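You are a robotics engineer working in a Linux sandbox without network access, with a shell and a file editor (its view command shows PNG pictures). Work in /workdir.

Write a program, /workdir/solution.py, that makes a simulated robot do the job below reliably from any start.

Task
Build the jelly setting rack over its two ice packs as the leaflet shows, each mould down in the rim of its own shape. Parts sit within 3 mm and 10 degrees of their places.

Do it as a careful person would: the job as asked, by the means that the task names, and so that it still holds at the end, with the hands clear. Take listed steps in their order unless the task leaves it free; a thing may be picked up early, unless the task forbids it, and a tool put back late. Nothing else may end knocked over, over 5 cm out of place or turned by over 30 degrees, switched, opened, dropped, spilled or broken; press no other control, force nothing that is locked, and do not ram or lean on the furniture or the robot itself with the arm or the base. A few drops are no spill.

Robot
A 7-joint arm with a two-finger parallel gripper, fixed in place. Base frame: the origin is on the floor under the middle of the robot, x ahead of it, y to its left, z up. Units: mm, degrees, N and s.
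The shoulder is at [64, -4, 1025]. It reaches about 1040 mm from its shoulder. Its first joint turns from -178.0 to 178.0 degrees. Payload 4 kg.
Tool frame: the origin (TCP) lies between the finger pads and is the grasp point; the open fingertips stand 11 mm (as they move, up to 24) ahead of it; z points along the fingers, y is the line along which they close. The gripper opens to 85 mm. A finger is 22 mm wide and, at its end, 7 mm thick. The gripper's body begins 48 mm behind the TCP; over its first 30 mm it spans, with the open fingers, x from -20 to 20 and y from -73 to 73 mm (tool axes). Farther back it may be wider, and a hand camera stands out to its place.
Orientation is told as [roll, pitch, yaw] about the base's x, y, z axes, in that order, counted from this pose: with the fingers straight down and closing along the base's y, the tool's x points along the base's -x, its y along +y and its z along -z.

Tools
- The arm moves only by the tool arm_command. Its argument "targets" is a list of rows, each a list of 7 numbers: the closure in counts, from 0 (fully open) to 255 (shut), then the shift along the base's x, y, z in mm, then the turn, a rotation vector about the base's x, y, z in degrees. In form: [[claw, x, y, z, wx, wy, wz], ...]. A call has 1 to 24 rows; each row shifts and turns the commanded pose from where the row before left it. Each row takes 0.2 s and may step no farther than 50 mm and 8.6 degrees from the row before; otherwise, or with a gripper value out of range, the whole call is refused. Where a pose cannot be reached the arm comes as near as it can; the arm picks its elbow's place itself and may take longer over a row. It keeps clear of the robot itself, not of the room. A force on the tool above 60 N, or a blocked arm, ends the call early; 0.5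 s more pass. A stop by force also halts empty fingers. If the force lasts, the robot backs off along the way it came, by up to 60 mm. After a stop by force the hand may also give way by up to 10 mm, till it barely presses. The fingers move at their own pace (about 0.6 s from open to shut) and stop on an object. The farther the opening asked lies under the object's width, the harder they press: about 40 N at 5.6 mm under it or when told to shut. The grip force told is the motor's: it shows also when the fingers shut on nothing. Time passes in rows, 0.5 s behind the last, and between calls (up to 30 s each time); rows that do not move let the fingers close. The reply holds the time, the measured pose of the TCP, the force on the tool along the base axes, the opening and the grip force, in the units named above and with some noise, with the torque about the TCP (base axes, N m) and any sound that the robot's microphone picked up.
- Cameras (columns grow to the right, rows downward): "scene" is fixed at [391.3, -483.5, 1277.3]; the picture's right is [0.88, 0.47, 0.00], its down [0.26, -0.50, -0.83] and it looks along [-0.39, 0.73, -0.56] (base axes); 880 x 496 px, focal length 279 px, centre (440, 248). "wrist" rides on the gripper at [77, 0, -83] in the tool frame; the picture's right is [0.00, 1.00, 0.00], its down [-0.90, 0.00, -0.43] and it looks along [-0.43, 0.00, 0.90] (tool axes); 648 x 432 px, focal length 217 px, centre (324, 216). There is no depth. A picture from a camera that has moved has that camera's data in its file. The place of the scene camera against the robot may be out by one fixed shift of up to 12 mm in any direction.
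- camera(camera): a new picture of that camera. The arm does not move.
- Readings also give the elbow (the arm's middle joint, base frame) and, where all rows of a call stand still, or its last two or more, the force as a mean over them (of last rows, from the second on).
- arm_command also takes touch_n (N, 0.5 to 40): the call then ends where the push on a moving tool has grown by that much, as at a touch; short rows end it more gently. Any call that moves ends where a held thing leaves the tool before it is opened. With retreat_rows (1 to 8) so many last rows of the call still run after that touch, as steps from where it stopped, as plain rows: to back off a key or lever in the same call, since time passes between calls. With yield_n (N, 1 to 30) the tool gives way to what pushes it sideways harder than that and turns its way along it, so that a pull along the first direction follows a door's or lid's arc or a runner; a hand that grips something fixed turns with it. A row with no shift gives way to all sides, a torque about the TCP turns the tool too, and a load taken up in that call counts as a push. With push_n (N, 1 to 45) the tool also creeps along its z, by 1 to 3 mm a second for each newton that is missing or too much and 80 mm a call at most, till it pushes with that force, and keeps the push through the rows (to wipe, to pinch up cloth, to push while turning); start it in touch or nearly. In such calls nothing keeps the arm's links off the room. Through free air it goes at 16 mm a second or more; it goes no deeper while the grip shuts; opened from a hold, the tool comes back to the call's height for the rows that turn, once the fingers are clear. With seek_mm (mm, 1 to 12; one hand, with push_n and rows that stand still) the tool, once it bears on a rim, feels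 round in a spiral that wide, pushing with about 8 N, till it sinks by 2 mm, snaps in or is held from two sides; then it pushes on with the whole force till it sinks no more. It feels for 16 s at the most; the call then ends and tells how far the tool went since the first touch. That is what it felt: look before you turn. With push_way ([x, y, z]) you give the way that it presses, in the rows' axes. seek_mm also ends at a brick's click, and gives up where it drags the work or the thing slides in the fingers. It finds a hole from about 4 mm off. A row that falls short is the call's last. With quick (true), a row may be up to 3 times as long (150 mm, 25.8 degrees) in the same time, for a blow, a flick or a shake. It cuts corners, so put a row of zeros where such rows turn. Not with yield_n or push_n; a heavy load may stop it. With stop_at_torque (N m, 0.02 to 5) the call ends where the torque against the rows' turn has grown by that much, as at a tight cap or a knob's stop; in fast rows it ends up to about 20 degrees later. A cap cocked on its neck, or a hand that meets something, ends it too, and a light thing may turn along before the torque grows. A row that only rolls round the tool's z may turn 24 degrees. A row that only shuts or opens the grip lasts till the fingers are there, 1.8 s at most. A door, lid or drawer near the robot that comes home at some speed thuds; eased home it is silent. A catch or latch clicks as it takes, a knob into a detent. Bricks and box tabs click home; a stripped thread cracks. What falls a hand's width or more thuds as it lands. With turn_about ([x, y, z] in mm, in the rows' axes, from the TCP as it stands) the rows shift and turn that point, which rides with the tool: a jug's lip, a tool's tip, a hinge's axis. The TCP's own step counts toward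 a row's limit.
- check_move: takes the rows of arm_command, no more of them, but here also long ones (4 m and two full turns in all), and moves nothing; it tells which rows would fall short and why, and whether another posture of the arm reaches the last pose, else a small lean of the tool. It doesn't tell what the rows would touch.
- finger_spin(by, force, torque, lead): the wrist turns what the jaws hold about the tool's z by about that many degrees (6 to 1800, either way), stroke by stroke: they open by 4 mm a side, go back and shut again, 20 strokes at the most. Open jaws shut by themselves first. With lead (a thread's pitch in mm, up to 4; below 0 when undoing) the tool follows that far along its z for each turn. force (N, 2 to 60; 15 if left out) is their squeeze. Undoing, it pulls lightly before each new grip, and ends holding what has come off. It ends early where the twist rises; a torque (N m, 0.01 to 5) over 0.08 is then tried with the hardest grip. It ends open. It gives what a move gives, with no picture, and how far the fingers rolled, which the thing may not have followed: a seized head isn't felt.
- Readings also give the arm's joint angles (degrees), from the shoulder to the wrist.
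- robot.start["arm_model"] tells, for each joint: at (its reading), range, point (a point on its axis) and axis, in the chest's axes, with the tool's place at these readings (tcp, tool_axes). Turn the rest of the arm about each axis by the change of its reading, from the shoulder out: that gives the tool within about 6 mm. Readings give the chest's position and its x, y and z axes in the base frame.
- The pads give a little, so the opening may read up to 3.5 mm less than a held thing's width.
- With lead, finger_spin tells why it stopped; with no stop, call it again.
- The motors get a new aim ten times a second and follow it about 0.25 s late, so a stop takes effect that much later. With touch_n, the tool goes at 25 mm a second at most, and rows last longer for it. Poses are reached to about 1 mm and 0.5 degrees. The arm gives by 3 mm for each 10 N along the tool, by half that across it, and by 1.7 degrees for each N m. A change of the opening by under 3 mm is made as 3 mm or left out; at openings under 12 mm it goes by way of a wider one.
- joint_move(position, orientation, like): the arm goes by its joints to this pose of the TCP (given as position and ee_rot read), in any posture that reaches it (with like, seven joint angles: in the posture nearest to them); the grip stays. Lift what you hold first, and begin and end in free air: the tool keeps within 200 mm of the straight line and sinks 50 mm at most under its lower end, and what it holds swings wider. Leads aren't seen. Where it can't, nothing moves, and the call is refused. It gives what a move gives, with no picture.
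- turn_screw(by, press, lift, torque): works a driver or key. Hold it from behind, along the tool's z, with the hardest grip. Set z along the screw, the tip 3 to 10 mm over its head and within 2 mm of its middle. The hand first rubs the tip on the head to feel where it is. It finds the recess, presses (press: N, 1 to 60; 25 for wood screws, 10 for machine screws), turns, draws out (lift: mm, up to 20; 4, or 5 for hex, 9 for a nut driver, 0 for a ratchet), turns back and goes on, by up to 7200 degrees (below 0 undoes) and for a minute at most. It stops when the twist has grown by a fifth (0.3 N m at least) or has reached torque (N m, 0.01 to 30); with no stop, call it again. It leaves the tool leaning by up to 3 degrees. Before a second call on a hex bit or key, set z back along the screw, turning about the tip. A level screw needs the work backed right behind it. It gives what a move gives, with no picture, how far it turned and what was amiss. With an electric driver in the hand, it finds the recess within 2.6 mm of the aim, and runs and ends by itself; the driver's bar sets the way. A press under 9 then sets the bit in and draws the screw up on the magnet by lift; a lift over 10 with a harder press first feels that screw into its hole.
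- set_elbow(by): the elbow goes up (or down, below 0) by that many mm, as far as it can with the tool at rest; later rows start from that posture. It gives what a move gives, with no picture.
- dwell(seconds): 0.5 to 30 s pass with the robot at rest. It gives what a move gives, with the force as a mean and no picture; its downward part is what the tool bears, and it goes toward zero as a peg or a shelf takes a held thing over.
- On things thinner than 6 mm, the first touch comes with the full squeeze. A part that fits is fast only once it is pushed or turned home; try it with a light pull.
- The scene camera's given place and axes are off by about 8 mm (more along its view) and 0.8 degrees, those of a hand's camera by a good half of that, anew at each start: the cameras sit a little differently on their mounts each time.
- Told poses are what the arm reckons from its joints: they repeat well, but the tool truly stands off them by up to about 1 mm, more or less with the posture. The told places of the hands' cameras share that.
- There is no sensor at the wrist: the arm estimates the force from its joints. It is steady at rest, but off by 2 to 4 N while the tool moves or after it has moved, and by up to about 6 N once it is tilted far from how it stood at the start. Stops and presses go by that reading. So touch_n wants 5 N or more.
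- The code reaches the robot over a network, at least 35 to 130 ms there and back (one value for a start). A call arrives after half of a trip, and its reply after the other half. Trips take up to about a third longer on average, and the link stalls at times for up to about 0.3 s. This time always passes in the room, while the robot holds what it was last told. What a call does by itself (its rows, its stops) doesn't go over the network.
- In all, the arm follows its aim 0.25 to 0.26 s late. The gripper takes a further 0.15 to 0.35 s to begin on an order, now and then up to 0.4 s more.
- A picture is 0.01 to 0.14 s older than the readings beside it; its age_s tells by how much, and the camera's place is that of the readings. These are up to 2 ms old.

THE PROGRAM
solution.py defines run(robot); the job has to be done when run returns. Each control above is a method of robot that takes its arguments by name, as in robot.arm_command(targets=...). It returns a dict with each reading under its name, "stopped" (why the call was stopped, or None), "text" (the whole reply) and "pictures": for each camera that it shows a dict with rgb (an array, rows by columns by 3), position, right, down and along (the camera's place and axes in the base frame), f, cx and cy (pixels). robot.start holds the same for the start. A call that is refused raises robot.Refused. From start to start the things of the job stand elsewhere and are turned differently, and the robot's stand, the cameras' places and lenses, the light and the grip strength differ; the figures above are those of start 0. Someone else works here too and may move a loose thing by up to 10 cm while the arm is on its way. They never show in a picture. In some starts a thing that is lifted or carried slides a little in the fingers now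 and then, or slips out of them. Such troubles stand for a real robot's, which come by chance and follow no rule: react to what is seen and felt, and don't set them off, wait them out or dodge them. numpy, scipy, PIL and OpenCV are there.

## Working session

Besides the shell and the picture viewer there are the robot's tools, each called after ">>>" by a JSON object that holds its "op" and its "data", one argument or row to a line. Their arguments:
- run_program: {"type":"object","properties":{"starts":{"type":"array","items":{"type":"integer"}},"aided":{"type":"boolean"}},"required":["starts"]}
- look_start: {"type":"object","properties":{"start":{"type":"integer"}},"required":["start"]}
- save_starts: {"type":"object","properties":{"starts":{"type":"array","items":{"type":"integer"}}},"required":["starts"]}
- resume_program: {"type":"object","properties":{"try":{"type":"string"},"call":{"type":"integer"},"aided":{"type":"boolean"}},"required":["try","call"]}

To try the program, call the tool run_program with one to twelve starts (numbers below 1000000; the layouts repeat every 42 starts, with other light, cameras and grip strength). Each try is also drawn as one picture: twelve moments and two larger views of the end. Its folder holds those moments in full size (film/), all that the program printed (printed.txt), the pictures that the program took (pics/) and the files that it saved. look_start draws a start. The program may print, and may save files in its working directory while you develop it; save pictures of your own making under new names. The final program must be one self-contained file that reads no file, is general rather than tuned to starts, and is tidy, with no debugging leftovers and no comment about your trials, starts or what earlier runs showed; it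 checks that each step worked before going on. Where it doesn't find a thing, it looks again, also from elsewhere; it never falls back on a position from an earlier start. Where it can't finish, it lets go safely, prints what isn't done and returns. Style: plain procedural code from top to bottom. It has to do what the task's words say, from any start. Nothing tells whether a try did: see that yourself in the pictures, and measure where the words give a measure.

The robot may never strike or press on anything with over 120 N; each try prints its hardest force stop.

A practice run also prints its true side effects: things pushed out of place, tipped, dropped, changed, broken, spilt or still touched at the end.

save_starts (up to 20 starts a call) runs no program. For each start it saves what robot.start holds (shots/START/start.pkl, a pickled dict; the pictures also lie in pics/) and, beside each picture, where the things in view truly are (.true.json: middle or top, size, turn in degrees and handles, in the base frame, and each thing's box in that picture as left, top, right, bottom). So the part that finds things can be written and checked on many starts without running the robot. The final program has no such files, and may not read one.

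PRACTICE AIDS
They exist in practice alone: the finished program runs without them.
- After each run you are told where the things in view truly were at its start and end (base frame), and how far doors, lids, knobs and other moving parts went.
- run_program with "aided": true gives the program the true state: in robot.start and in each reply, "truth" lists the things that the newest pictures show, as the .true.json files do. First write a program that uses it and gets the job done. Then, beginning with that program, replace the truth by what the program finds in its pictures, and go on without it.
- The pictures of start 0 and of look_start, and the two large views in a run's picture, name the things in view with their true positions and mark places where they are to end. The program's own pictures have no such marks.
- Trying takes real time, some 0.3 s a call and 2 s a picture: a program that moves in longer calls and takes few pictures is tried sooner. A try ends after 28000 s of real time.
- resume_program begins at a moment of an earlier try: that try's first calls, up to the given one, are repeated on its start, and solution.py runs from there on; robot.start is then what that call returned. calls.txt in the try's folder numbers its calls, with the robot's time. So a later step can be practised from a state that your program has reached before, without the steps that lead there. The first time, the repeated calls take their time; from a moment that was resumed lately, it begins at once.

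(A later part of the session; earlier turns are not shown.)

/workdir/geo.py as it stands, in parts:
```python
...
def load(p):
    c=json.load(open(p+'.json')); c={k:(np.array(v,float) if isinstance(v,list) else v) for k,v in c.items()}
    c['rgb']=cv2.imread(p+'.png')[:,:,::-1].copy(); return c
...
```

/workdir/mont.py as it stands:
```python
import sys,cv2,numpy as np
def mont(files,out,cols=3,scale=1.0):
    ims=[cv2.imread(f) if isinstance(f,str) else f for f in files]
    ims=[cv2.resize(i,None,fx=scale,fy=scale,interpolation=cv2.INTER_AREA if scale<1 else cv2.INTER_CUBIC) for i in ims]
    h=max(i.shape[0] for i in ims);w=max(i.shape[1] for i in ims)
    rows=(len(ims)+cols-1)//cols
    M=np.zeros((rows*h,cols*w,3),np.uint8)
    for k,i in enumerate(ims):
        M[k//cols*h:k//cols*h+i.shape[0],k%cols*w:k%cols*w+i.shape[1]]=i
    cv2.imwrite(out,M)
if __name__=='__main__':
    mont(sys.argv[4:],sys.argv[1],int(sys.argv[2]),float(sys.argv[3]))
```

```bash
cd /workdir; head -c 3500 runs/004_start6/printed.txt; ls runs/004_start6; python3 - <<'E'
import cv2,glob
from mont import mont
f=sorted(glob.glob('runs/004_start6/pics/*wrist.png'))
print(len(f))
mont([f[i] for i in (2,5,6,9,10,13,15,19,21)],'view/a.png',3,1)
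mont([f[i] for i in (24,25,27,28)],'view/b.png',2,1.5)
E
```

```text
time: 6.6
position: [450.2, 100.1, 1040.1]
ee_rot: [-0.2, 10.2, -179.8]
contact_force: [1.6, -0.9, -1.0]
torque: [0.0, 0.1, 0.25]
gripper_width: 85.2
finger_force: 0.1
joint angles: [5.9, 7.4, -11.7, 100.8, 4.9, 62.2, -19.1]
elbow: [113.0, 0.0, 1442.2]
chest position: [0.1, -0.2, 1024.8]
chest axes: [[1.0, 0.0, 0.0], [0.0, 1.0, 0.0], [0.0, 0.0, 1.0]]
taken dict_keys(['stopped', 'text', 'taken', 'truth', 'pictures'])
go [464.6 -30.  907. ] reach 320 err [-0.8 -0.1 -0.3] [-0.2  0.1  0. ] None [0.5, -2.2, 0.0] 85.2 [-13.6, 11.9, -8.5, 130.8, -2.0, 12.7, 7.6]
go [530.9 -85.2 889.8] reach 499 err [-0.4 -0.8 -0.1] [-0.4 -0.2 -0.1] None [-0.2, -0.8, 0.9] 85.2 [-43.9, 37.9, -38.3, 95.1, 10.0, 51.6, 76.4]
go [530.9  25.2 889.8] reach 483 err [-0.4  0.2 -0.2] [ 0.1  0.  -0.2] None [-0.3, -1.8, -1.2] 85.2 [27.3, 31.0, 21.8, 99.7, 4.8, 48.3, -81.9]
go [423.  -30.  819.8] reach 300 err [-1.2 -0.   0.1] [-0.2  0.3 -0.2] None [-0.1, -0.8, -0.3] 85.2 [-11.8, 23.8, -7.2, 134.4, 13.1, 7.5, -7.3]
go [553.5 -30.  809. ] reach 370 err [-1.3  0.6 -0.3] [-0.2  0.6 -0.2] None [0.2, -0.5, -0.5] 85.2 [-7.2, 33.7, -3.4, 121.3, 13.5, 0.7, -8.9]
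go [551.  -13.5 809. ] reach 509 err [-0.6 -0.3 -0.2] [ 0.2 -0.  -0.3] None [0.7, -0.1, 0.7] 85.2 [40.9, 52.5, 47.5, 94.9, -15.0, 48.1, -86.1]
go [551.  -26.5 809. ] reach 520 err [-0.9  1.5  0.2] [-0.  -0.4 -0.2] None [1.0, -0.4, 1.3] 85.2 [-46.0, 57.8, -51.6, 90.8, 21.9, 51.5, 85.5]
go [547.6 273.  897.2] reach 475 err [-1.1  1.4  0.8] [-0.2  0.  -0.5] None [-0.5, -0.9, -0.6] 85.2 [51.9, 31.5, 21.0, 101.3, 8.0, 28.8, -42.5]
go [563.5 273.  818.8] reach 468 err [-0.1  1.2  0.6] [-0.3  0.  -0.4] None [-1.3, -0.2, -0.7] 85.2 [49.5, 40.8, 19.8, 102.6, 6.6, 18.2, -42.8]
go [606.5 203.  848.2] reach 519 err [-1.3  2.1 -0.3] [-0.2 -0.1 -0.3] None [-1.7, -0.7, 1.2] 85.2 [-14.4, 48.7, -41.2, 90.8, 15.5, 35.1, 46.3]
go [606.5 343.  848.2] reach 693 err [-1.4  1.7 -0.7] [ 0.2  0.1 -0.4] None [1.7, -0.5, -1.0] 85.2 [52.6, 66.4, 34.1, 40.2, -7.1, 85.2, -104.8]
go [632.  237.4 865.8] reach 618 err [-0.8  1.9 -0. ] [0.3 0.2 0.1] None [1.4, -1.3, 0.1] 85.2 [28.3, 49.6, 22.2, 66.8, -29.4, 66.4, -91.6]
go [632.  308.6 865.8] reach 693 err [-0.9  2.5 -0.8] [-0.1 -0.2 -0.1] None [1.3, -1.1, -0.9] 85.2 [30.2, 61.4, -8.0, 39.6, 15.5, 85.1, 53.4]
go [380.1 280.  884.2] reach 383 err [-1.3  2.6  0.7] [-0.1  0.1 -0.1] None [0.2, -0.8, 0.0] 85.2 [81.9, 24.1, 38.6, 119.7, -0.3, 27.3, -47.5]
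go [450.  210.1 884.2] reach 431 err [-1.8  2.3  0.5] [-0.4 -0.3 -0. ] None [2.2, -1.0, -0.2] 85.2 [-12.5, 32.3, -40.2, 109.3, 3.4, 37.2, 65.8]
go [450.  349.9 884.2] reach 618 err [-1.2  3.1 -0.2] [ 0.1 -0.  -0.2] None [1.2, -2.4, 0.0] 85.2 [70.3, 54.0, 46.3, 67.1, -19.7, 82.9, -120.2]
go [388.  330.  814.7] reach 406 err [-2.4  2.3 -0.2] [-0.4  0.1 -0.1] None [1.0, -0.6, -1.1] 85.2 [74.6, 35.7, 25.7, 114.9, 4.9, 20.8, -59.2]
go [451.2 205.  896.7] reach 562 err [-2.3  2.8  0.7] [0.  0.  0.1] None [0.0, -2.3, 0.7] 85.2 [29.0, 39.5, 10.9, 81.9, -13.6, 78.7, -14.3]
go [380.5 205.  839. ] reach 295 err [-2.1  2.6  0.2] [ 0.   0.4 -0.3] None [0.8, -0.4, -0.3] 85.2 [76.4, 25.9, 37.9, 136.1, 15.1, 4.9, -59.1]
go [447.  200.8 896.7] reach 430 err [-1.7  1.6 -0.8] [0.3 0.3 0. ] None [1.2, -0.8, 0.3] 85.2 [35.7, 26.3, 30.3, 111.0, -43.6, 52.1, -68.9]
go [458.9 538.9 897. ] reach 563 err [-1.4  2.3 -0.3] [-0.5 -0.1 -0.1] None [0.5, -1.2, -2.2] 85.2 [58.7, 41.0, 5.0, 80.6, 2.8, 34.3, -12.6]
go [441.  534.5 818.6] reach 560 err [-1.5  2.6  0.4] [-0.1 -0.3 -0.1] None [-0.5,calls.txt
film
film.png
log.pkl
pics
printed.txt
solution.py
30
```

View /workdir/view/a.png

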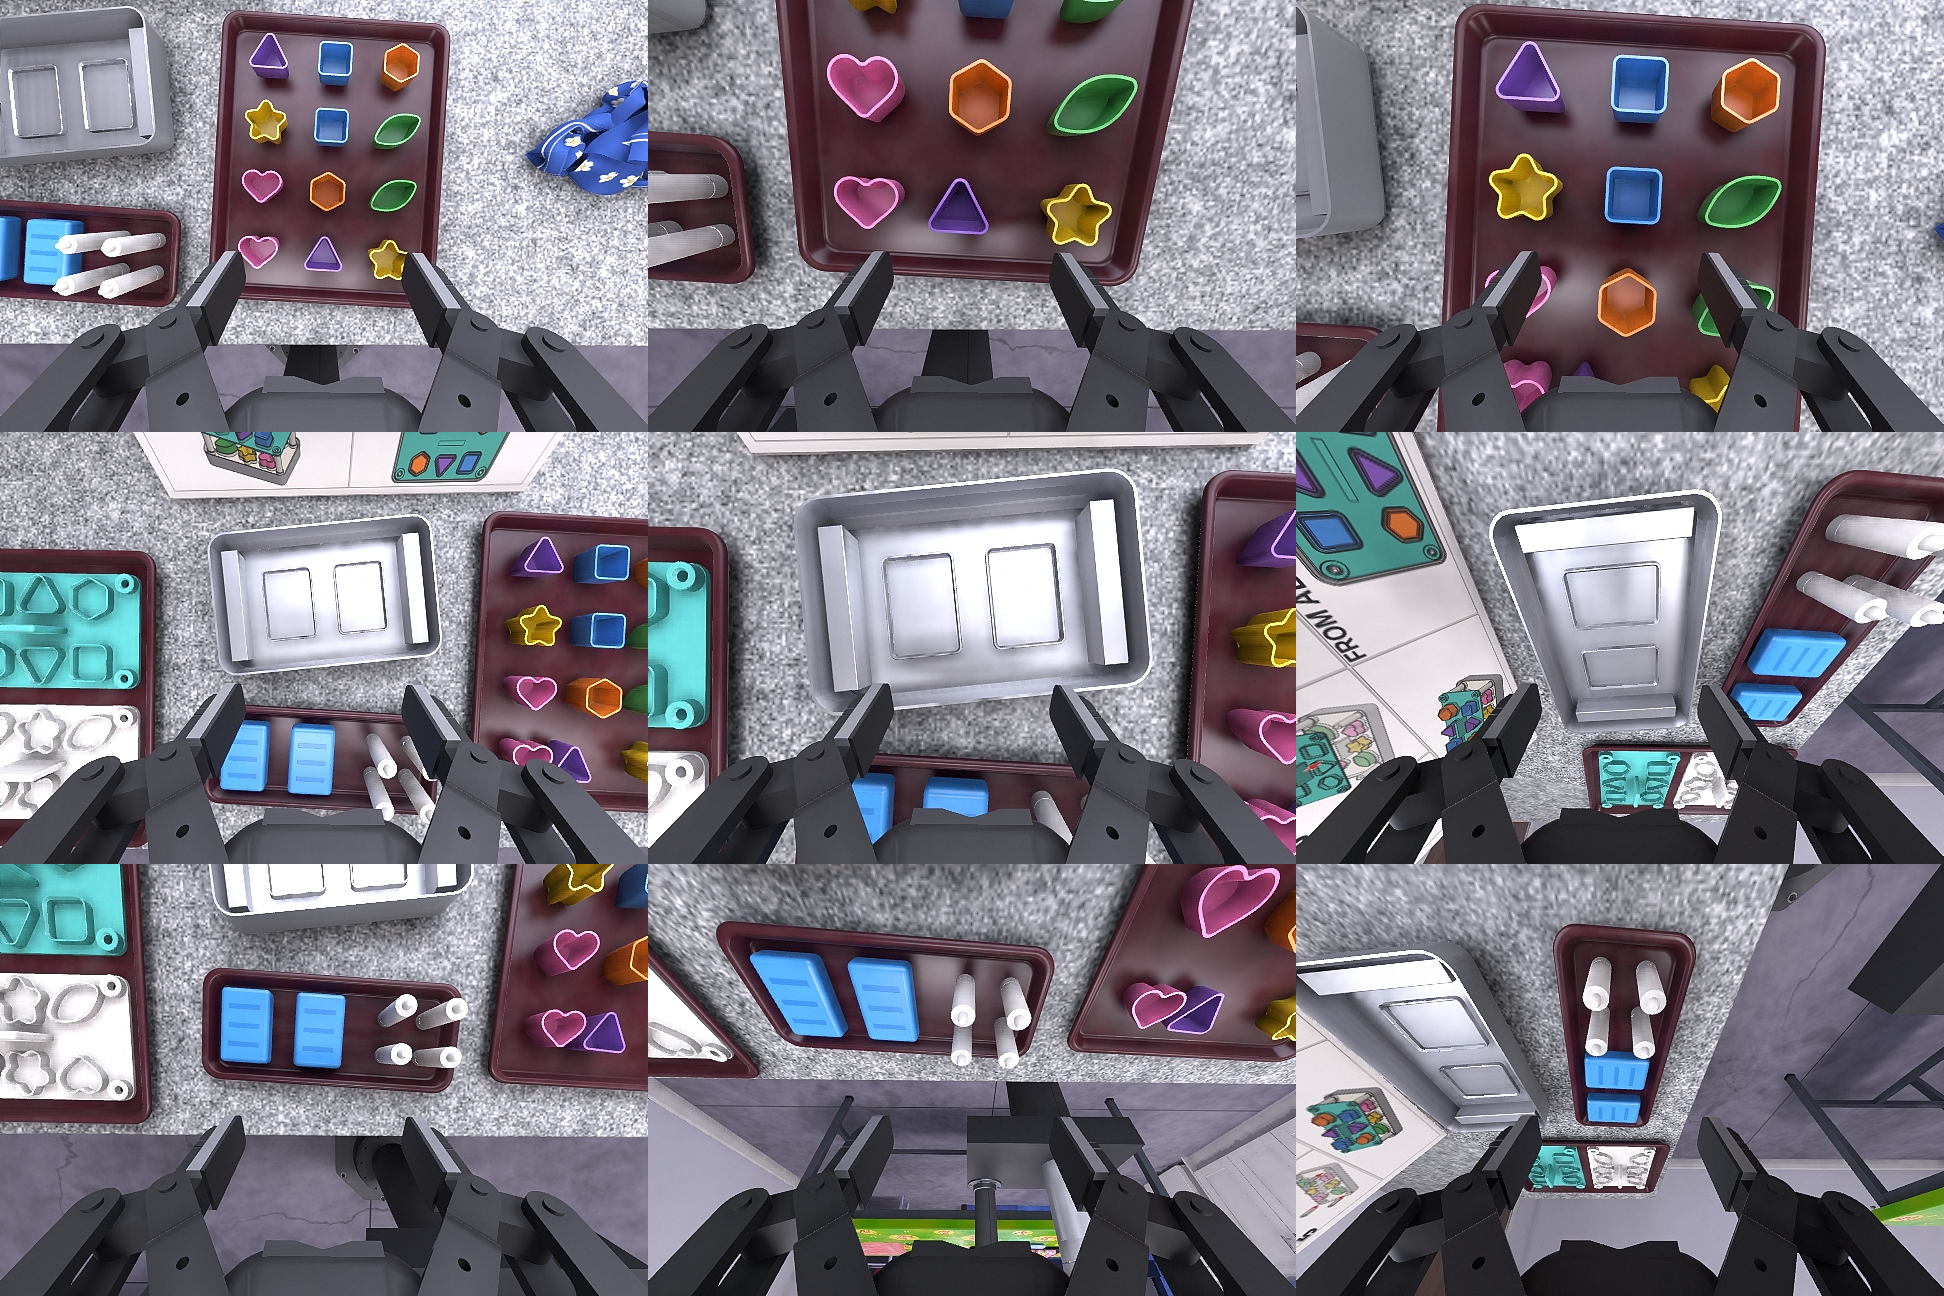

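View /workdir/view/b.png

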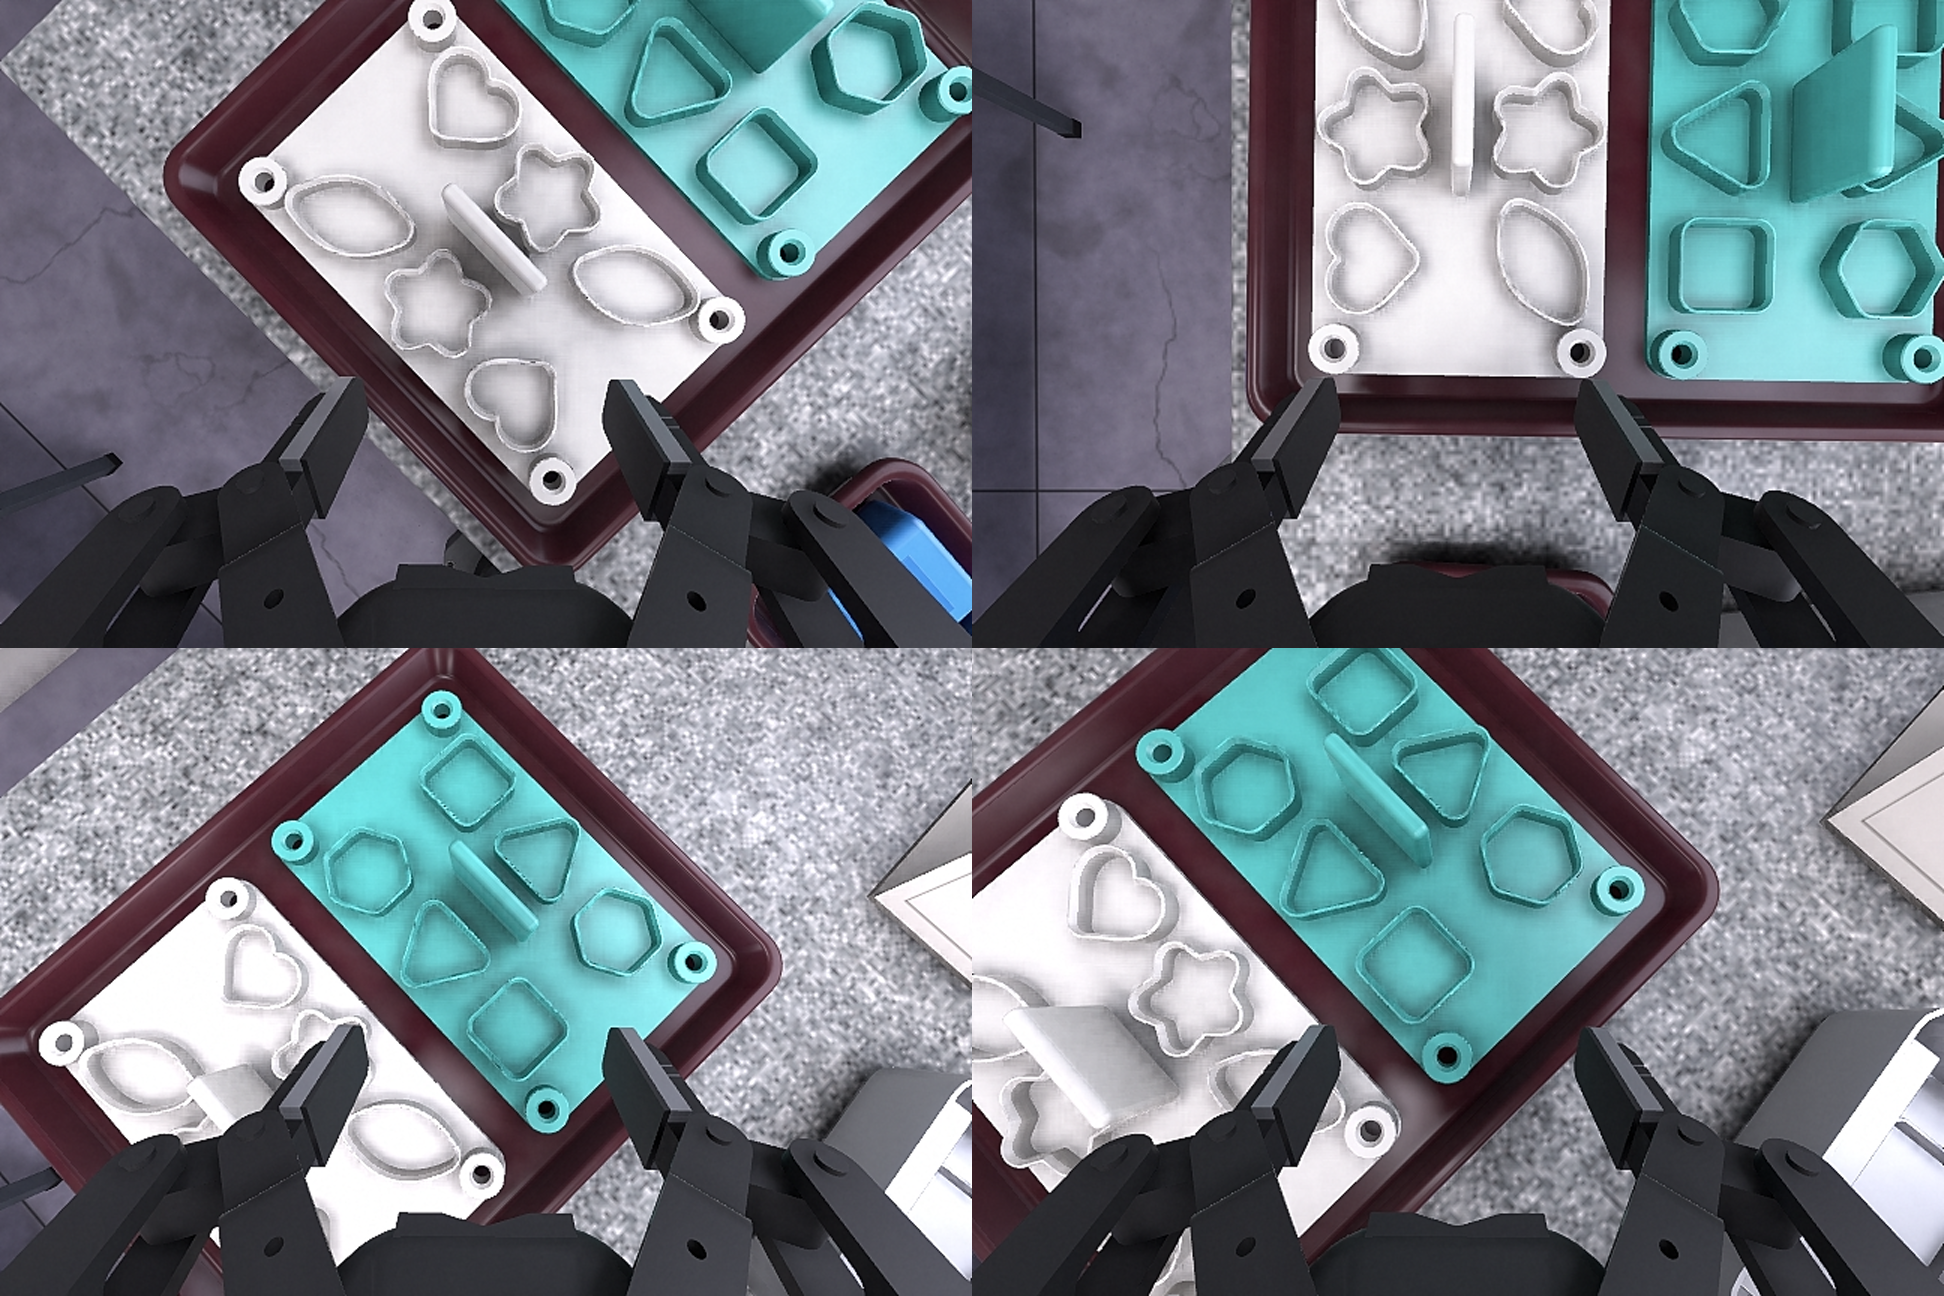

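```bash
cd /workdir; python3 - <<'E'
import cv2,glob
from mont import mont
f=sorted(glob.glob('runs/004_start6/pics/*wrist.png'))
def c(i,x,y,s=130): return cv2.imread(f[i])[y:y+s,x:x+s]
mont([c(2,45,195),c(13,490,70),c(19,290,85),c(21,250,75),c(5,0,145),c(18,470,120),c(20,260,100),c(16,260,100)],'view/a.png',4,3.5)
E
```

```text
(no output)
```

View /workdir/view/a.png

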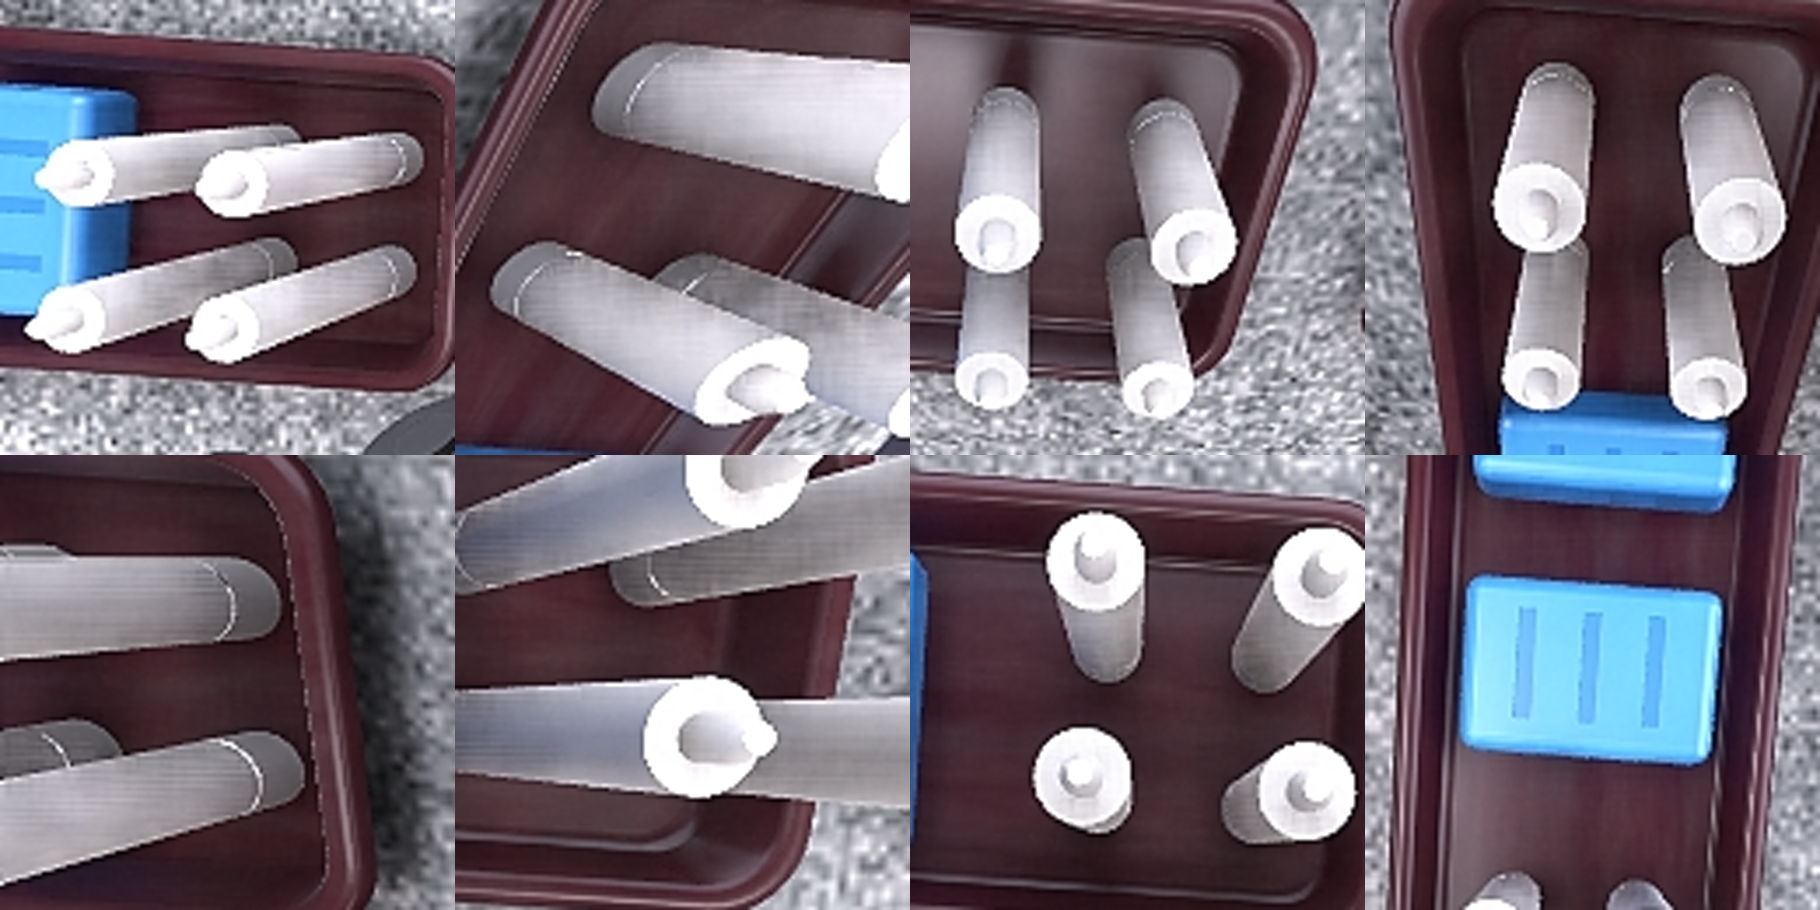

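```bash
cd /workdir; cat > cal0.py <<'E'
import pickle,numpy as np,cv2,sys
from scipy.spatial.transform import Rotation as Rot
from scipy.optimize import least_squares
from scipy.sparse import lil_matrix
L=pickle.load(open(sys.argv[1],'rb'))
V=[]
for r in L:
    p=r['pictures']['wrist']
    R=np.stack([p['right'],p['down'],p['along']],1); u,_,vt=np.linalg.svd(R); R=u@vt
    V.append(dict(c=np.array(p['position']),R=R,f=p['f'],rgb=p['rgb'],g=cv2.cvtColor(p['rgb'],cv2.COLOR_RGB2GRAY).astype(np.float32)))
N=len(V)
mask=np.ones((432,648),np.float32); cv2.fillPoly(mask,[np.array([[0,432],[0,380],[90,310],[150,300],[190,250],[255,240],[255,350],[390,350],[390,240],[450,250],[500,300],[560,310],[648,380],[648,432]])],0)
def cam(i,x):
    v=V[i]; e=x[11+6*i:17+6*i]
    R=v['R']@Rot.from_rotvec(np.radians(x[3:6])).as_matrix(); c=v['c']+v['R']@x[:3]
    return c+e[:3],Rot.from_rotvec(np.radians(e[3:])).as_matrix()@R
def proj(i,x,P):
    c,R=cam(i,x); d=(P-c)@R; n=d[...,:2]/np.maximum(d[...,2:],1e-3)
    r2=(n**2).sum(-1,keepdims=True)
    return n*(1+x[7]*r2)*(V[i]['f']+x[8])+[324+x[9],216+x[10]]
def back(i,x,uv):
    c,R=cam(i,x); m=(uv-[324+x[9],216+x[10]])/(V[i]['f']+x[8]); n=m
    for _ in range(5): n=m/(1+x[7]*(n**2).sum(-1,keepdims=True))
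    d=np.c_[n,np.ones(len(n))]@R.T
    return c+d*((740+x[6]-c[2])/d[:,2:])
X,Y=np.meshgrid(np.arange(330,900.),np.arange(-450,850.),indexing='ij')
def match(x,sr):
    O=[];M=[]
    for i in range(N):
        P=np.stack([X,Y,0*X+740+x[6]],-1)
        uv=proj(i,x,P).astype(np.float32)-0.5
        o=cv2.remap(V[i]['g'],uv,None,cv2.INTER_LINEAR); m=cv2.remap(mask,uv,None,cv2.INTER_NEAREST)
        c,R=cam(i,x); m*=(np.linalg.norm(P-c,axis=-1)<380)*((P-c)@R[:,2]>50)
        col=cv2.remap(cv2.blur(V[i]['rgb'],(5,5)),uv,None,cv2.INTER_LINEAR).astype(np.float32)
        m*=(col.max(-1)-col.min(-1)<0.25*col.max(-1))
        o=cv2.GaussianBlur(o,(0,0),1.0)-cv2.GaussianBlur(o,(0,0),4)
        tex=cv2.medianBlur(np.clip(abs(o)*10,0,255).astype(np.uint8),15)
        m*=tex>20
        O.append(o);M.append(cv2.erode(m,np.ones((29,29))))
    out=[];h=14
    for i in range(N):
        for j in range(i+1,N):
            ok=np.argwhere((M[i]*M[j])[40:-40:24,40:-40:24]>0)*24+40
            if len(ok)>25: ok=ok[np.random.permutation(len(ok))[:25]]
            A=[];B=[]
            for a,b in ok:
                s=cv2.matchTemplate(O[j][a-h-sr:a+h+sr+1,b-h-sr:b+h+sr+1],O[i][a-h:a+h+1,b-h:b+h+1],cv2.TM_CCOEFF_NORMED)
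                k,l=np.unravel_index(s.argmax(),s.shape)
                if s[k,l]<0.7 or min(k,l)==0 or max(k,l)==2*sr: continue
                dk=(s[k-1,l]-s[k+1,l])/2/(s[k-1,l]+s[k+1,l]-2*s[k,l]);dl=(s[k,l-1]-s[k,l+1])/2/(s[k,l-1]+s[k,l+1]-2*s[k,l])
                A.append([330+a,-450+b,740+x[6]]);B.append([330+a+k-sr+dk,-450+b+l-sr+dl,740+x[6]])
            if A: out.append((i,j,proj(i,x,np.array(A)),proj(j,x,np.array(B))))
    return out
x=np.zeros(11+6*N)
def solve(x,ms,sp,sa,free):
    I=np.concatenate([[i]*len(a) for i,j,a,b in ms]);J=np.concatenate([[j]*len(a) for i,j,a,b in ms]);A=np.vstack([m[2] for m in ms]);B=np.vstack([m[3] for m in ms])
    def res(x):
        d=np.zeros((len(I),2))
        for i in range(N):
            if (I==i).any(): d[I==i]+=back(i,x,A[I==i])[:,:2]
            if (J==i).any(): d[J==i]-=back(i,x,B[J==i])[:,:2]
        return d.ravel()
    w=np.r_[[1/5]*3,[1/.5]*3,1/20,np.array([1/.1,1/5,1/3,1/3])*(1 if free else 1e4),np.tile([1/sp]*3+[1/sa]*3,N)]
    for it in range(6):
        r=res(x); W=1/(1+(r/max(0.3,2*np.median(abs(r))))**2)/0.3**2/3
        Jm=np.stack([(res(x+np.eye(len(x))[k]*1e-4)-r)/1e-4 for k in range(len(x))],1)
        x=x-np.linalg.solve(Jm.T@(Jm*W[:,None])+np.diag(w**2),Jm.T@(W*r)+w**2*x)
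    r=res(x); print(len(I),'med',np.median(abs(r)).round(3),x[:11].round(3),'view err',x[11:].reshape(-1,6).std(0).round(3))
    return x
x=solve(x,match(x,20),.01,.01,False)
ms=match(x,5)
solve(x,ms,.001,.001,False)
solve(x,ms,.001,.001,True)
solve(x,ms,.5,.07,False)
x=solve(x,ms,.5,.07,True)
print(x[11:].reshape(-1,6).round(2))
pickle.dump((x,[dict(zip('cR',cam(i,x)),f=V[i]['f']+x[8],k=x[7],pp=np.array([324+x[9],216+x[10]]),rgb=V[i]['rgb']) for i in range(N)]),open(sys.argv[2],'wb'))
E
time python3 cal0.py runs/004_start6/log.pkl cal6.pkl
```

```text
1680 med 0.244 [-0.599  2.371  1.99   0.064  0.19  -0.502 -0.261 -0.     0.    -0.
 -0.   ] view err [0.003 0.003 0.003 0.016 0.015 0.008]
1453 med 0.303 [-0.664  2.327  2.025  0.059  0.196 -0.498 -0.314 -0.     0.    -0.
 -0.   ] view err [0. 0. 0. 0. 0. 0.]
1453 med 0.299 [-1.056  2.292  1.337  0.063  0.2   -0.493 -0.319 -0.     0.853 -0.36
 -0.071] view err [0. 0. 0. 0. 0. 0.]
1453 med 0.037 [-0.452  2.56   1.966  0.084  0.181 -0.512 -0.255  0.     0.    -0.
  0.   ] view err [0.196 0.167 0.253 0.021 0.019 0.027]
1453 med 0.037 [-0.575  2.629  1.571  0.075  0.181 -0.512 -0.168  0.     0.325 -0.123
  0.091] view err [0.197 0.163 0.236 0.02  0.019 0.027]
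[[ 0.    0.    0.    0.    0.    0.  ]
 [-0.21 -0.29 -0.33 -0.03  0.   -0.02]
 [-0.03  0.08 -0.14 -0.01  0.05  0.01]
 [-0.11 -0.13 -0.1  -0.02  0.01 -0.02]
 [ 0.21  0.04 -0.06 -0.05 -0.01  0.01]
 [ 0.02  0.06 -0.03 -0.    0.01  0.  ]
 [-0.02 -0.15 -0.35 -0.02  0.01 -0.02]
 [ 0.05  0.07 -0.3  -0.01  0.05  0.01]
 [-0.07  0.1  -0.02 -0.01 -0.01 -0.  ]
 [ 0.08  0.1   0.43  0.01 -0.01 -0.02]
 [-0.04  0.24  0.06  0.02  0.02  0.06]
 [-0.15  0.12  0.34 -0.04  0.01 -0.04]
 [ 0.13 -0.09  0.03 -0.03 -0.01 -0.03]
 [-0.24  0.22  0.42 -0.01  0.04  0.02]
 [ 0.05 -0.1   0.04  0.02  0.01 -0.02]
 [-0.31 -0.26 -0.2  -0.03  0.03  0.03]
 [ 0.    0.02  0.03 -0.04  0.02 -0.01]
 [-0.18  0.31 -0.03 -0.01  0.01  0.06]
 [ 0.07  0.06  0.3   0.    0.02  0.01]
 [ 0.26 -0.18 -0.09  0.03  0.02 -0.03]
 [-0.08  0.23 -0.36 -0.01  0.04  0.01]
 [-0.12 -0.07 -0.33 -0.03 -0.    0.03]
 [ 0.15 -0.37 -0.02 -0.02 -0.01 -0.  ]
 [-0.5   0.04  0.16 -0.04  0.01  0.05]
 [ 0.01 -0.17 -0.04 -0.01  0.   -0.01]
 [ 0.21  0.07 -0.14  0.    0.02 -0.04]
 [ 0.58 -0.14  0.49  0.03 -0.03 -0.04]
 [ 0.06  0.1   0.32  0.   -0.01  0.  ]
 [ 0.17  0.08 -0.1  -0.01 -0.   -0.  ]]
real	1m20.957s
user	1m4.717s
sys	0m2.019s
```

```bash
cd /workdir; cat > m0.py <<'E'
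import pickle,numpy as np,cv2
from mont import mont
x,V=pickle.load(open('cal6.pkl','rb'))
for v in V: v['c']=v['c']-[0,0,x[6]]
def proj(v,P):
    d=(np.asarray(P,float)-v['c'])@v['R']; return d[...,:2]/d[...,2:]*v['f']+v['pp']-0.5
def ortho(v,pose,z,hw,hh,s=5,grid=0):
    a=np.radians(pose[2]);u,w=np.meshgrid((np.arange(int(2*hw*s))+.5)/s-hw,hh-(np.arange(int(2*hh*s))+.5)/s)
    P=np.stack([pose[0]+u*np.cos(a)-w*np.sin(a),pose[1]+u*np.sin(a)+w*np.cos(a),0*u+z],-1)
    o=cv2.remap(v['rgb'],proj(v,P).astype(np.float32),None,cv2.INTER_CUBIC)[:,:,::-1].copy()
    if grid:
        for g in range(-200,201,grid):
            for k in range(-200,201,grid):
                cv2.circle(o,(int((g+hw)*s),int((hh-k)*s)),3 if g==k==0 else 1,(0,0,255),-1)
    return o
E
python3 - <<'E'
from m0 import *
ims=[]
for p,i in [((527,40),4),((602,36),5),((593,-114),5),((597,-39),5),((451,-31),4),((522,-35),4)]:
    ims.append(ortho(V[i],(*p,-93),767,32,32,8,10))
mont(ims,'view/a.png',3,1)
mont([ortho(V[22],(441,605,-91),752,120,75,4,10),ortho(V[23],(441,605,-91),752,120,75,4,10),ortho(V[26],(597,603,-91),752,120,75,4,10),ortho(V[27],(597,603,-91),752,120,75,4,10)],'view/b.png',2,1)
E
```

```text
(no output)
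```

View /workdir/view/a.png

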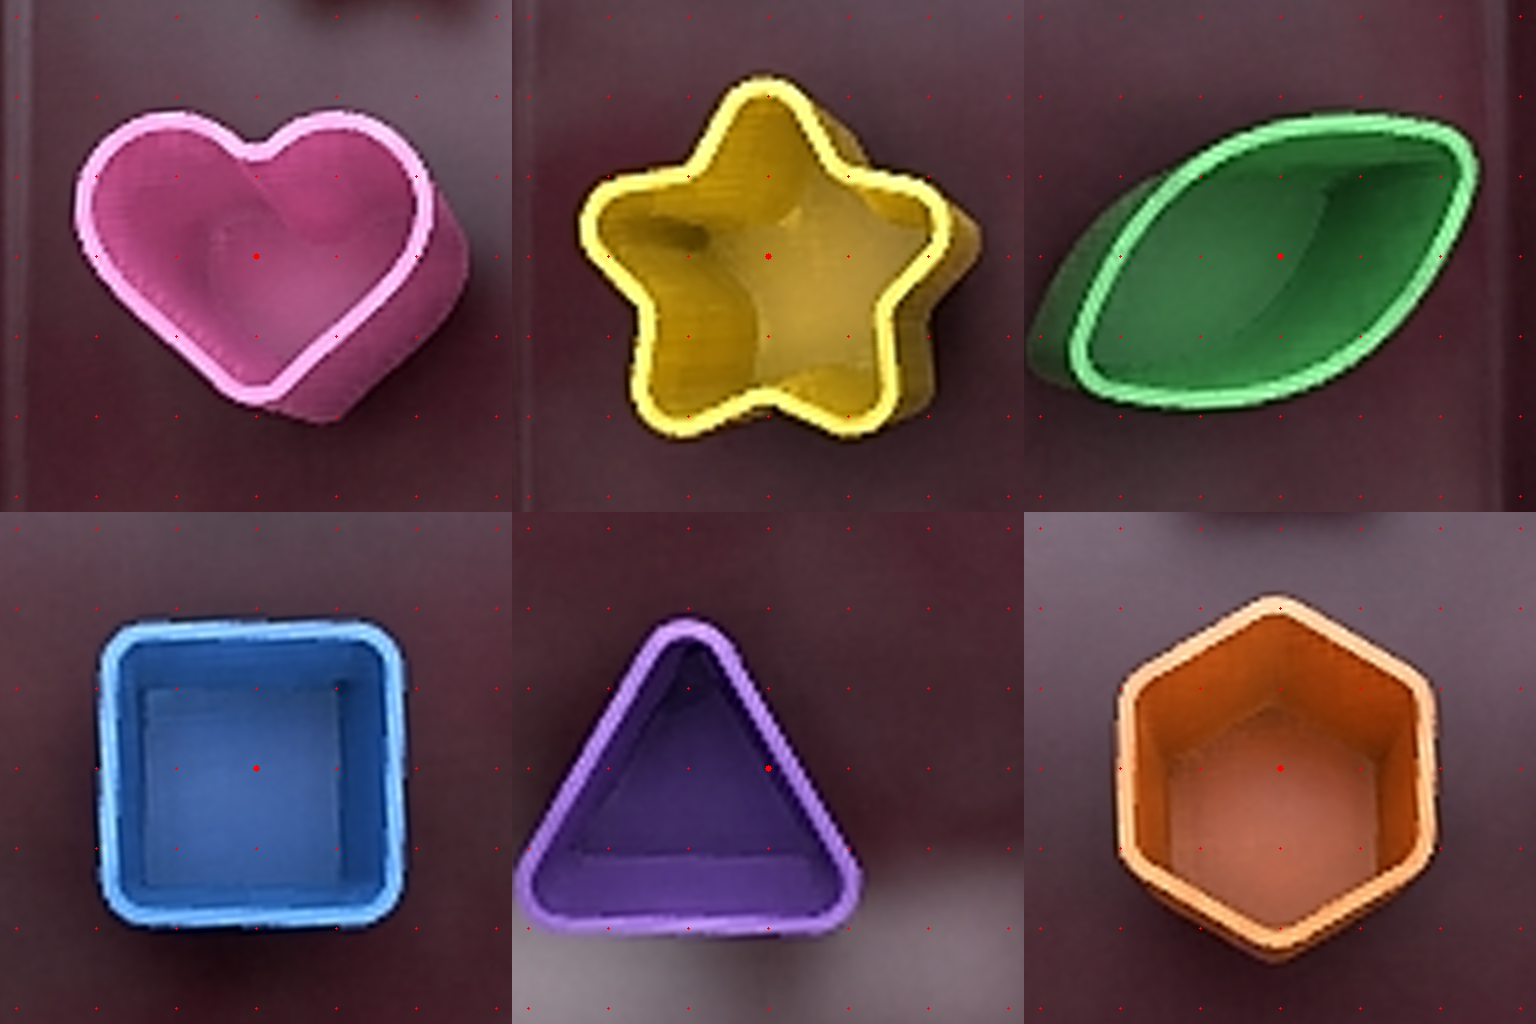

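View /workdir/view/b.png

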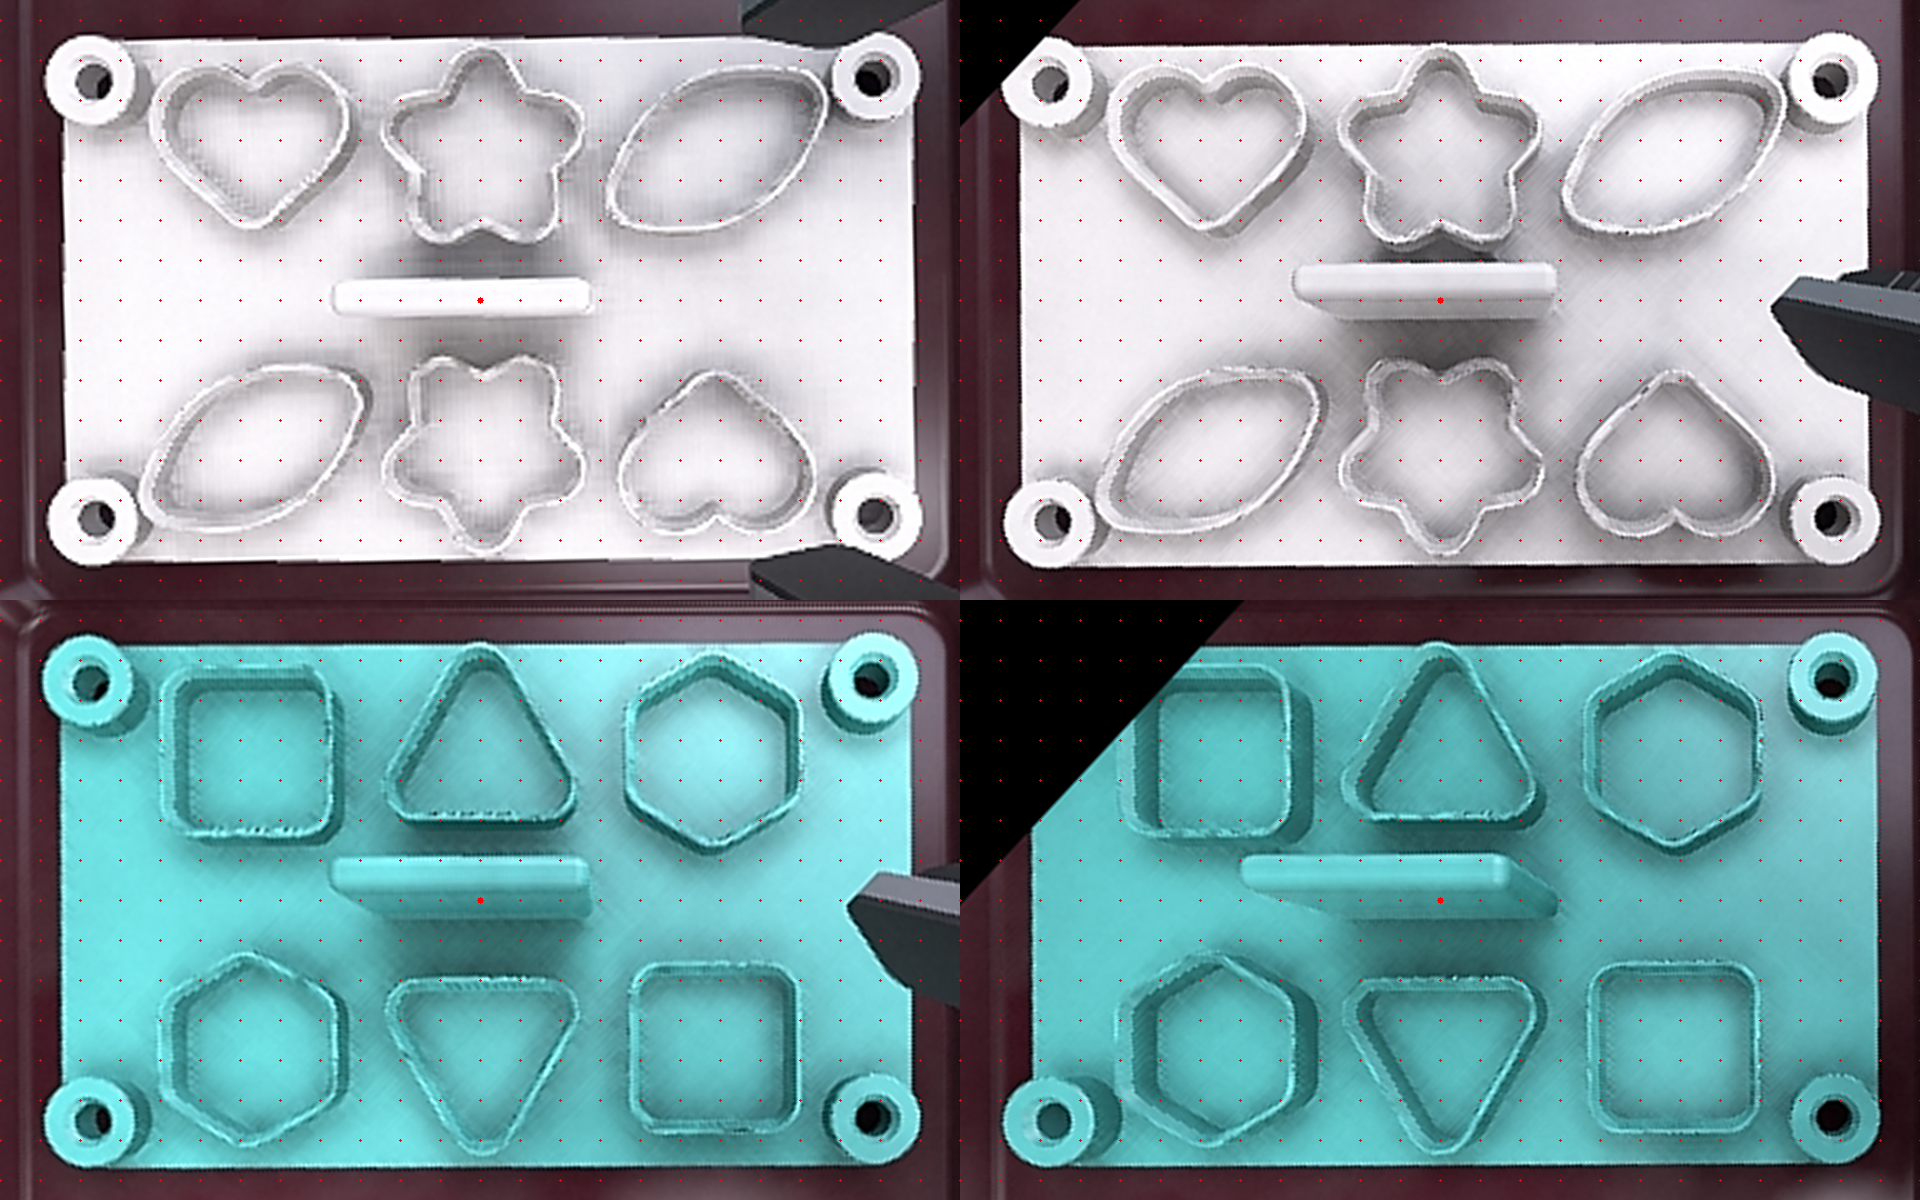

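```bash
cd /workdir; cat >> m0.py <<'E'
from scipy.optimize import least_squares
from scipy.ndimage import map_coordinates,gaussian_filter1d
def lin(v):
    if 'lin' not in v: v['lin']=(v['rgb']/255.).astype(np.float32)
    return v['lin']
def prof(v,P,N,d):
    Q=P[:,None]+N[:,None]*d[None,:,None]; uv=proj(v,Q).astype(np.float32)
    ok=(uv[...,0].min(1)>1)&(uv[...,0].max(1)<646)&(uv[...,1].min(1)>1)&(uv[...,1].max(1)<430)
    ok&=(uv[...,1].max(1)<245)|((abs(uv[...,0]-322).max(1)<70)&(uv[...,1].max(1)<360))
    return cv2.remap(lin(v),uv,None,cv2.INTER_CUBIC),ok
def edges(v,P,N,rng=2.,sign=0):
    d=np.arange(-rng-.3,rng+.31,.1); pr,ok=prof(v,P,N,d); g=np.gradient(gaussian_filter1d(pr,2,axis=1),axis=1)*10
    g=np.linalg.norm(g,axis=2) if sign==0 else sign*g.sum(2)
    k=g.argmax(1); ok&=(k>2)&(k<len(d)-3)
    return d[k],g.max(1)*ok
def fitcurve(views,fn,x0,rng=2,sign=0,its=6,vis=None,thr=.03):
    x=np.array(x0,float)
    for it in range(its):
        P,N=fn(x); obs=[]
        for i in views:
            d,w=edges(V[i],P,N,rng,sign); w=w>thr
            if vis: w&=vis(V[i],P,N)
            T=np.cross(N,[0,0,1]); Q=P+N*d[:,None]
            n=np.cross(T,Q-V[i]['c']); n/=np.linalg.norm(n,axis=1)[:,None]
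            obs.append((w,n,Q))
        def res(x):
            P,_=fn(x); return np.concatenate([((P-Q)*n).sum(1)[w] for w,n,Q in obs])
        s=least_squares(res,x,loss='cauchy',f_scale=.25); x=s.x; rng=max(.8,rng*.7)
    return x,len(s.fun),np.median(abs(s.fun))
def place(pose,P,N,z):
    a=np.radians(pose[2]);R=np.array([[np.cos(a),-np.sin(a)],[np.sin(a),np.cos(a)]])
    return np.c_[P@R.T+pose[:2],np.full(len(P),z)],np.c_[N@R.T,np.zeros(len(P))]
def circ(n=24):
    a=np.arange(n)*2*np.pi/n; return np.c_[np.cos(a),np.sin(a)]
def rect(a,b,ma,mb,n=30):
    t=np.linspace(-1,1,n);o=np.ones(n)
    P=np.vstack([np.c_[t*(a-ma),o*b],np.c_[t*(a-ma),-o*b],np.c_[o*a,t*(b-mb)],np.c_[-o*a,t*(b-mb)]])
    N=np.repeat([[0,1],[0,-1],[1,0],[-1,0]],n,0)*1.
    return P,N
def far(v,P,N): return ((P-v['c'])*N).sum(1)>0
def near(v,P,N): return ((P-v['c'])*N).sum(1)<0
def show(n,r): print(n,np.round(r[0],2),r[1],round(r[2],3))
E
python3 - <<'E'
from m0 import *
np.set_printoptions(suppress=True,linewidth=200)
sg=np.array([[1,1],[1,-1],[-1,1],[-1,-1]])
C=circ()
def boss(x,s=1): return place(x[:3],(sg[:,None]*x[3:5]+C*x[5]).reshape(-1,2),np.tile(C,(4,1)),x[6])
for nm,p,vs in (('white',[441,605,-91],[21,22,23,24,25]),('teal',[597,603,-91],[21,22,23,24,26,27,28])):
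    show(nm+' boss',fitcurve(vs,boss,p+[98,55,11,754],3,-1))
    show(nm+' boss far',fitcurve(vs,boss,p+[98,55,11,754],3,-1,vis=far))
    show(nm+' hole',fitcurve(vs,boss,p+[98,55,4.3,754],2,1))
    show(nm+' hole far',fitcurve(vs,boss,p+[98,55,4.3,754],2,1,vis=near))
    show(nm+' plate far',fitcurve(vs,lambda x:place(x[:3],*rect(x[3],x[4],25,25),x[5]),p+[108,66,747],3,-1,vis=far))
    show(nm+' plate all',fitcurve(vs,lambda x:place(x[:3],*rect(x[3],x[4],25,25),x[5]),p+[108,66,747],3,-1))
    show(nm+' fin',fitcurve(vs,lambda x:place(x[:3],*rect(x[3],x[4],4,2),x[5]),p+[28,4,778],2,0,vis=far))
vs=[8,9,10,11,12,13,14,15,16]
p=[632,273,-84]
show('pan out',fitcurve(vs,lambda x:place(x[:3],*rect(x[3],x[4],20,20),x[5]),p+[117,74.5,778],1.5,-1))
show('pan in',fitcurve(vs,lambda x:place(x[:3],*rect(x[3],x[4],20,20),x[5]),p+[114.5,72,778],1.5,1))
mont([ortho(V[i],p,z,125,82,3.8,10) for i,z in((9,778),(9,765),(9,745),(10,745),(12,765),(13,765))],'view/a.png',2,1)
E
```

```text
white boss [441.14 604.59 -90.75  98.52  55.43  11.24 751.27] 385 0.202
white boss far [441.12 604.6  -90.74  98.48  55.37  11.28 751.32] 190 0.185
white hole [441.15 604.67 -90.77  98.49  55.35   4.55 750.02] 411 0.178
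white hole far [441.13 604.66 -90.76  98.48  55.34   4.54 750.04] 206 0.184
white plate far [441.11 604.69 -90.77 110.63  67.94 744.92] 518 0.176
white plate all [441.11 604.69 -90.77 110.63  67.94 744.92] 518 0.176
white fin [441.09 604.91 -90.83  27.82   3.97 775.77] 418 0.188
teal boss [596.93 602.31 -90.78  97.93  55.03  11.11 752.61] 456 0.181
teal boss far [596.91 602.46 -90.8   97.99  55.08  10.98 752.79] 237 0.112
teal hole [596.89 602.41 -90.78  97.77  54.98   4.52 751.5 ] 474 0.103
teal hole far [596.81 602.31 -90.79  97.66  54.95   4.67 751.94] 230 0.154
teal plate far [596.89 602.47 -90.77 109.91  67.55 746.13] 512 0.086
teal plate all [596.9  602.51 -90.77 109.97  67.62 746.03] 621 0.093
teal fin [ -8.87 609.29 -90.61  26.34 609.16 778.08] 264 0.096
pan out [632.27 272.81 -84.24 117.12  74.69 777.92] 810 0.101
pan in [632.26 272.88 -84.23 114.95  72.48 777.82] 795 0.107
```

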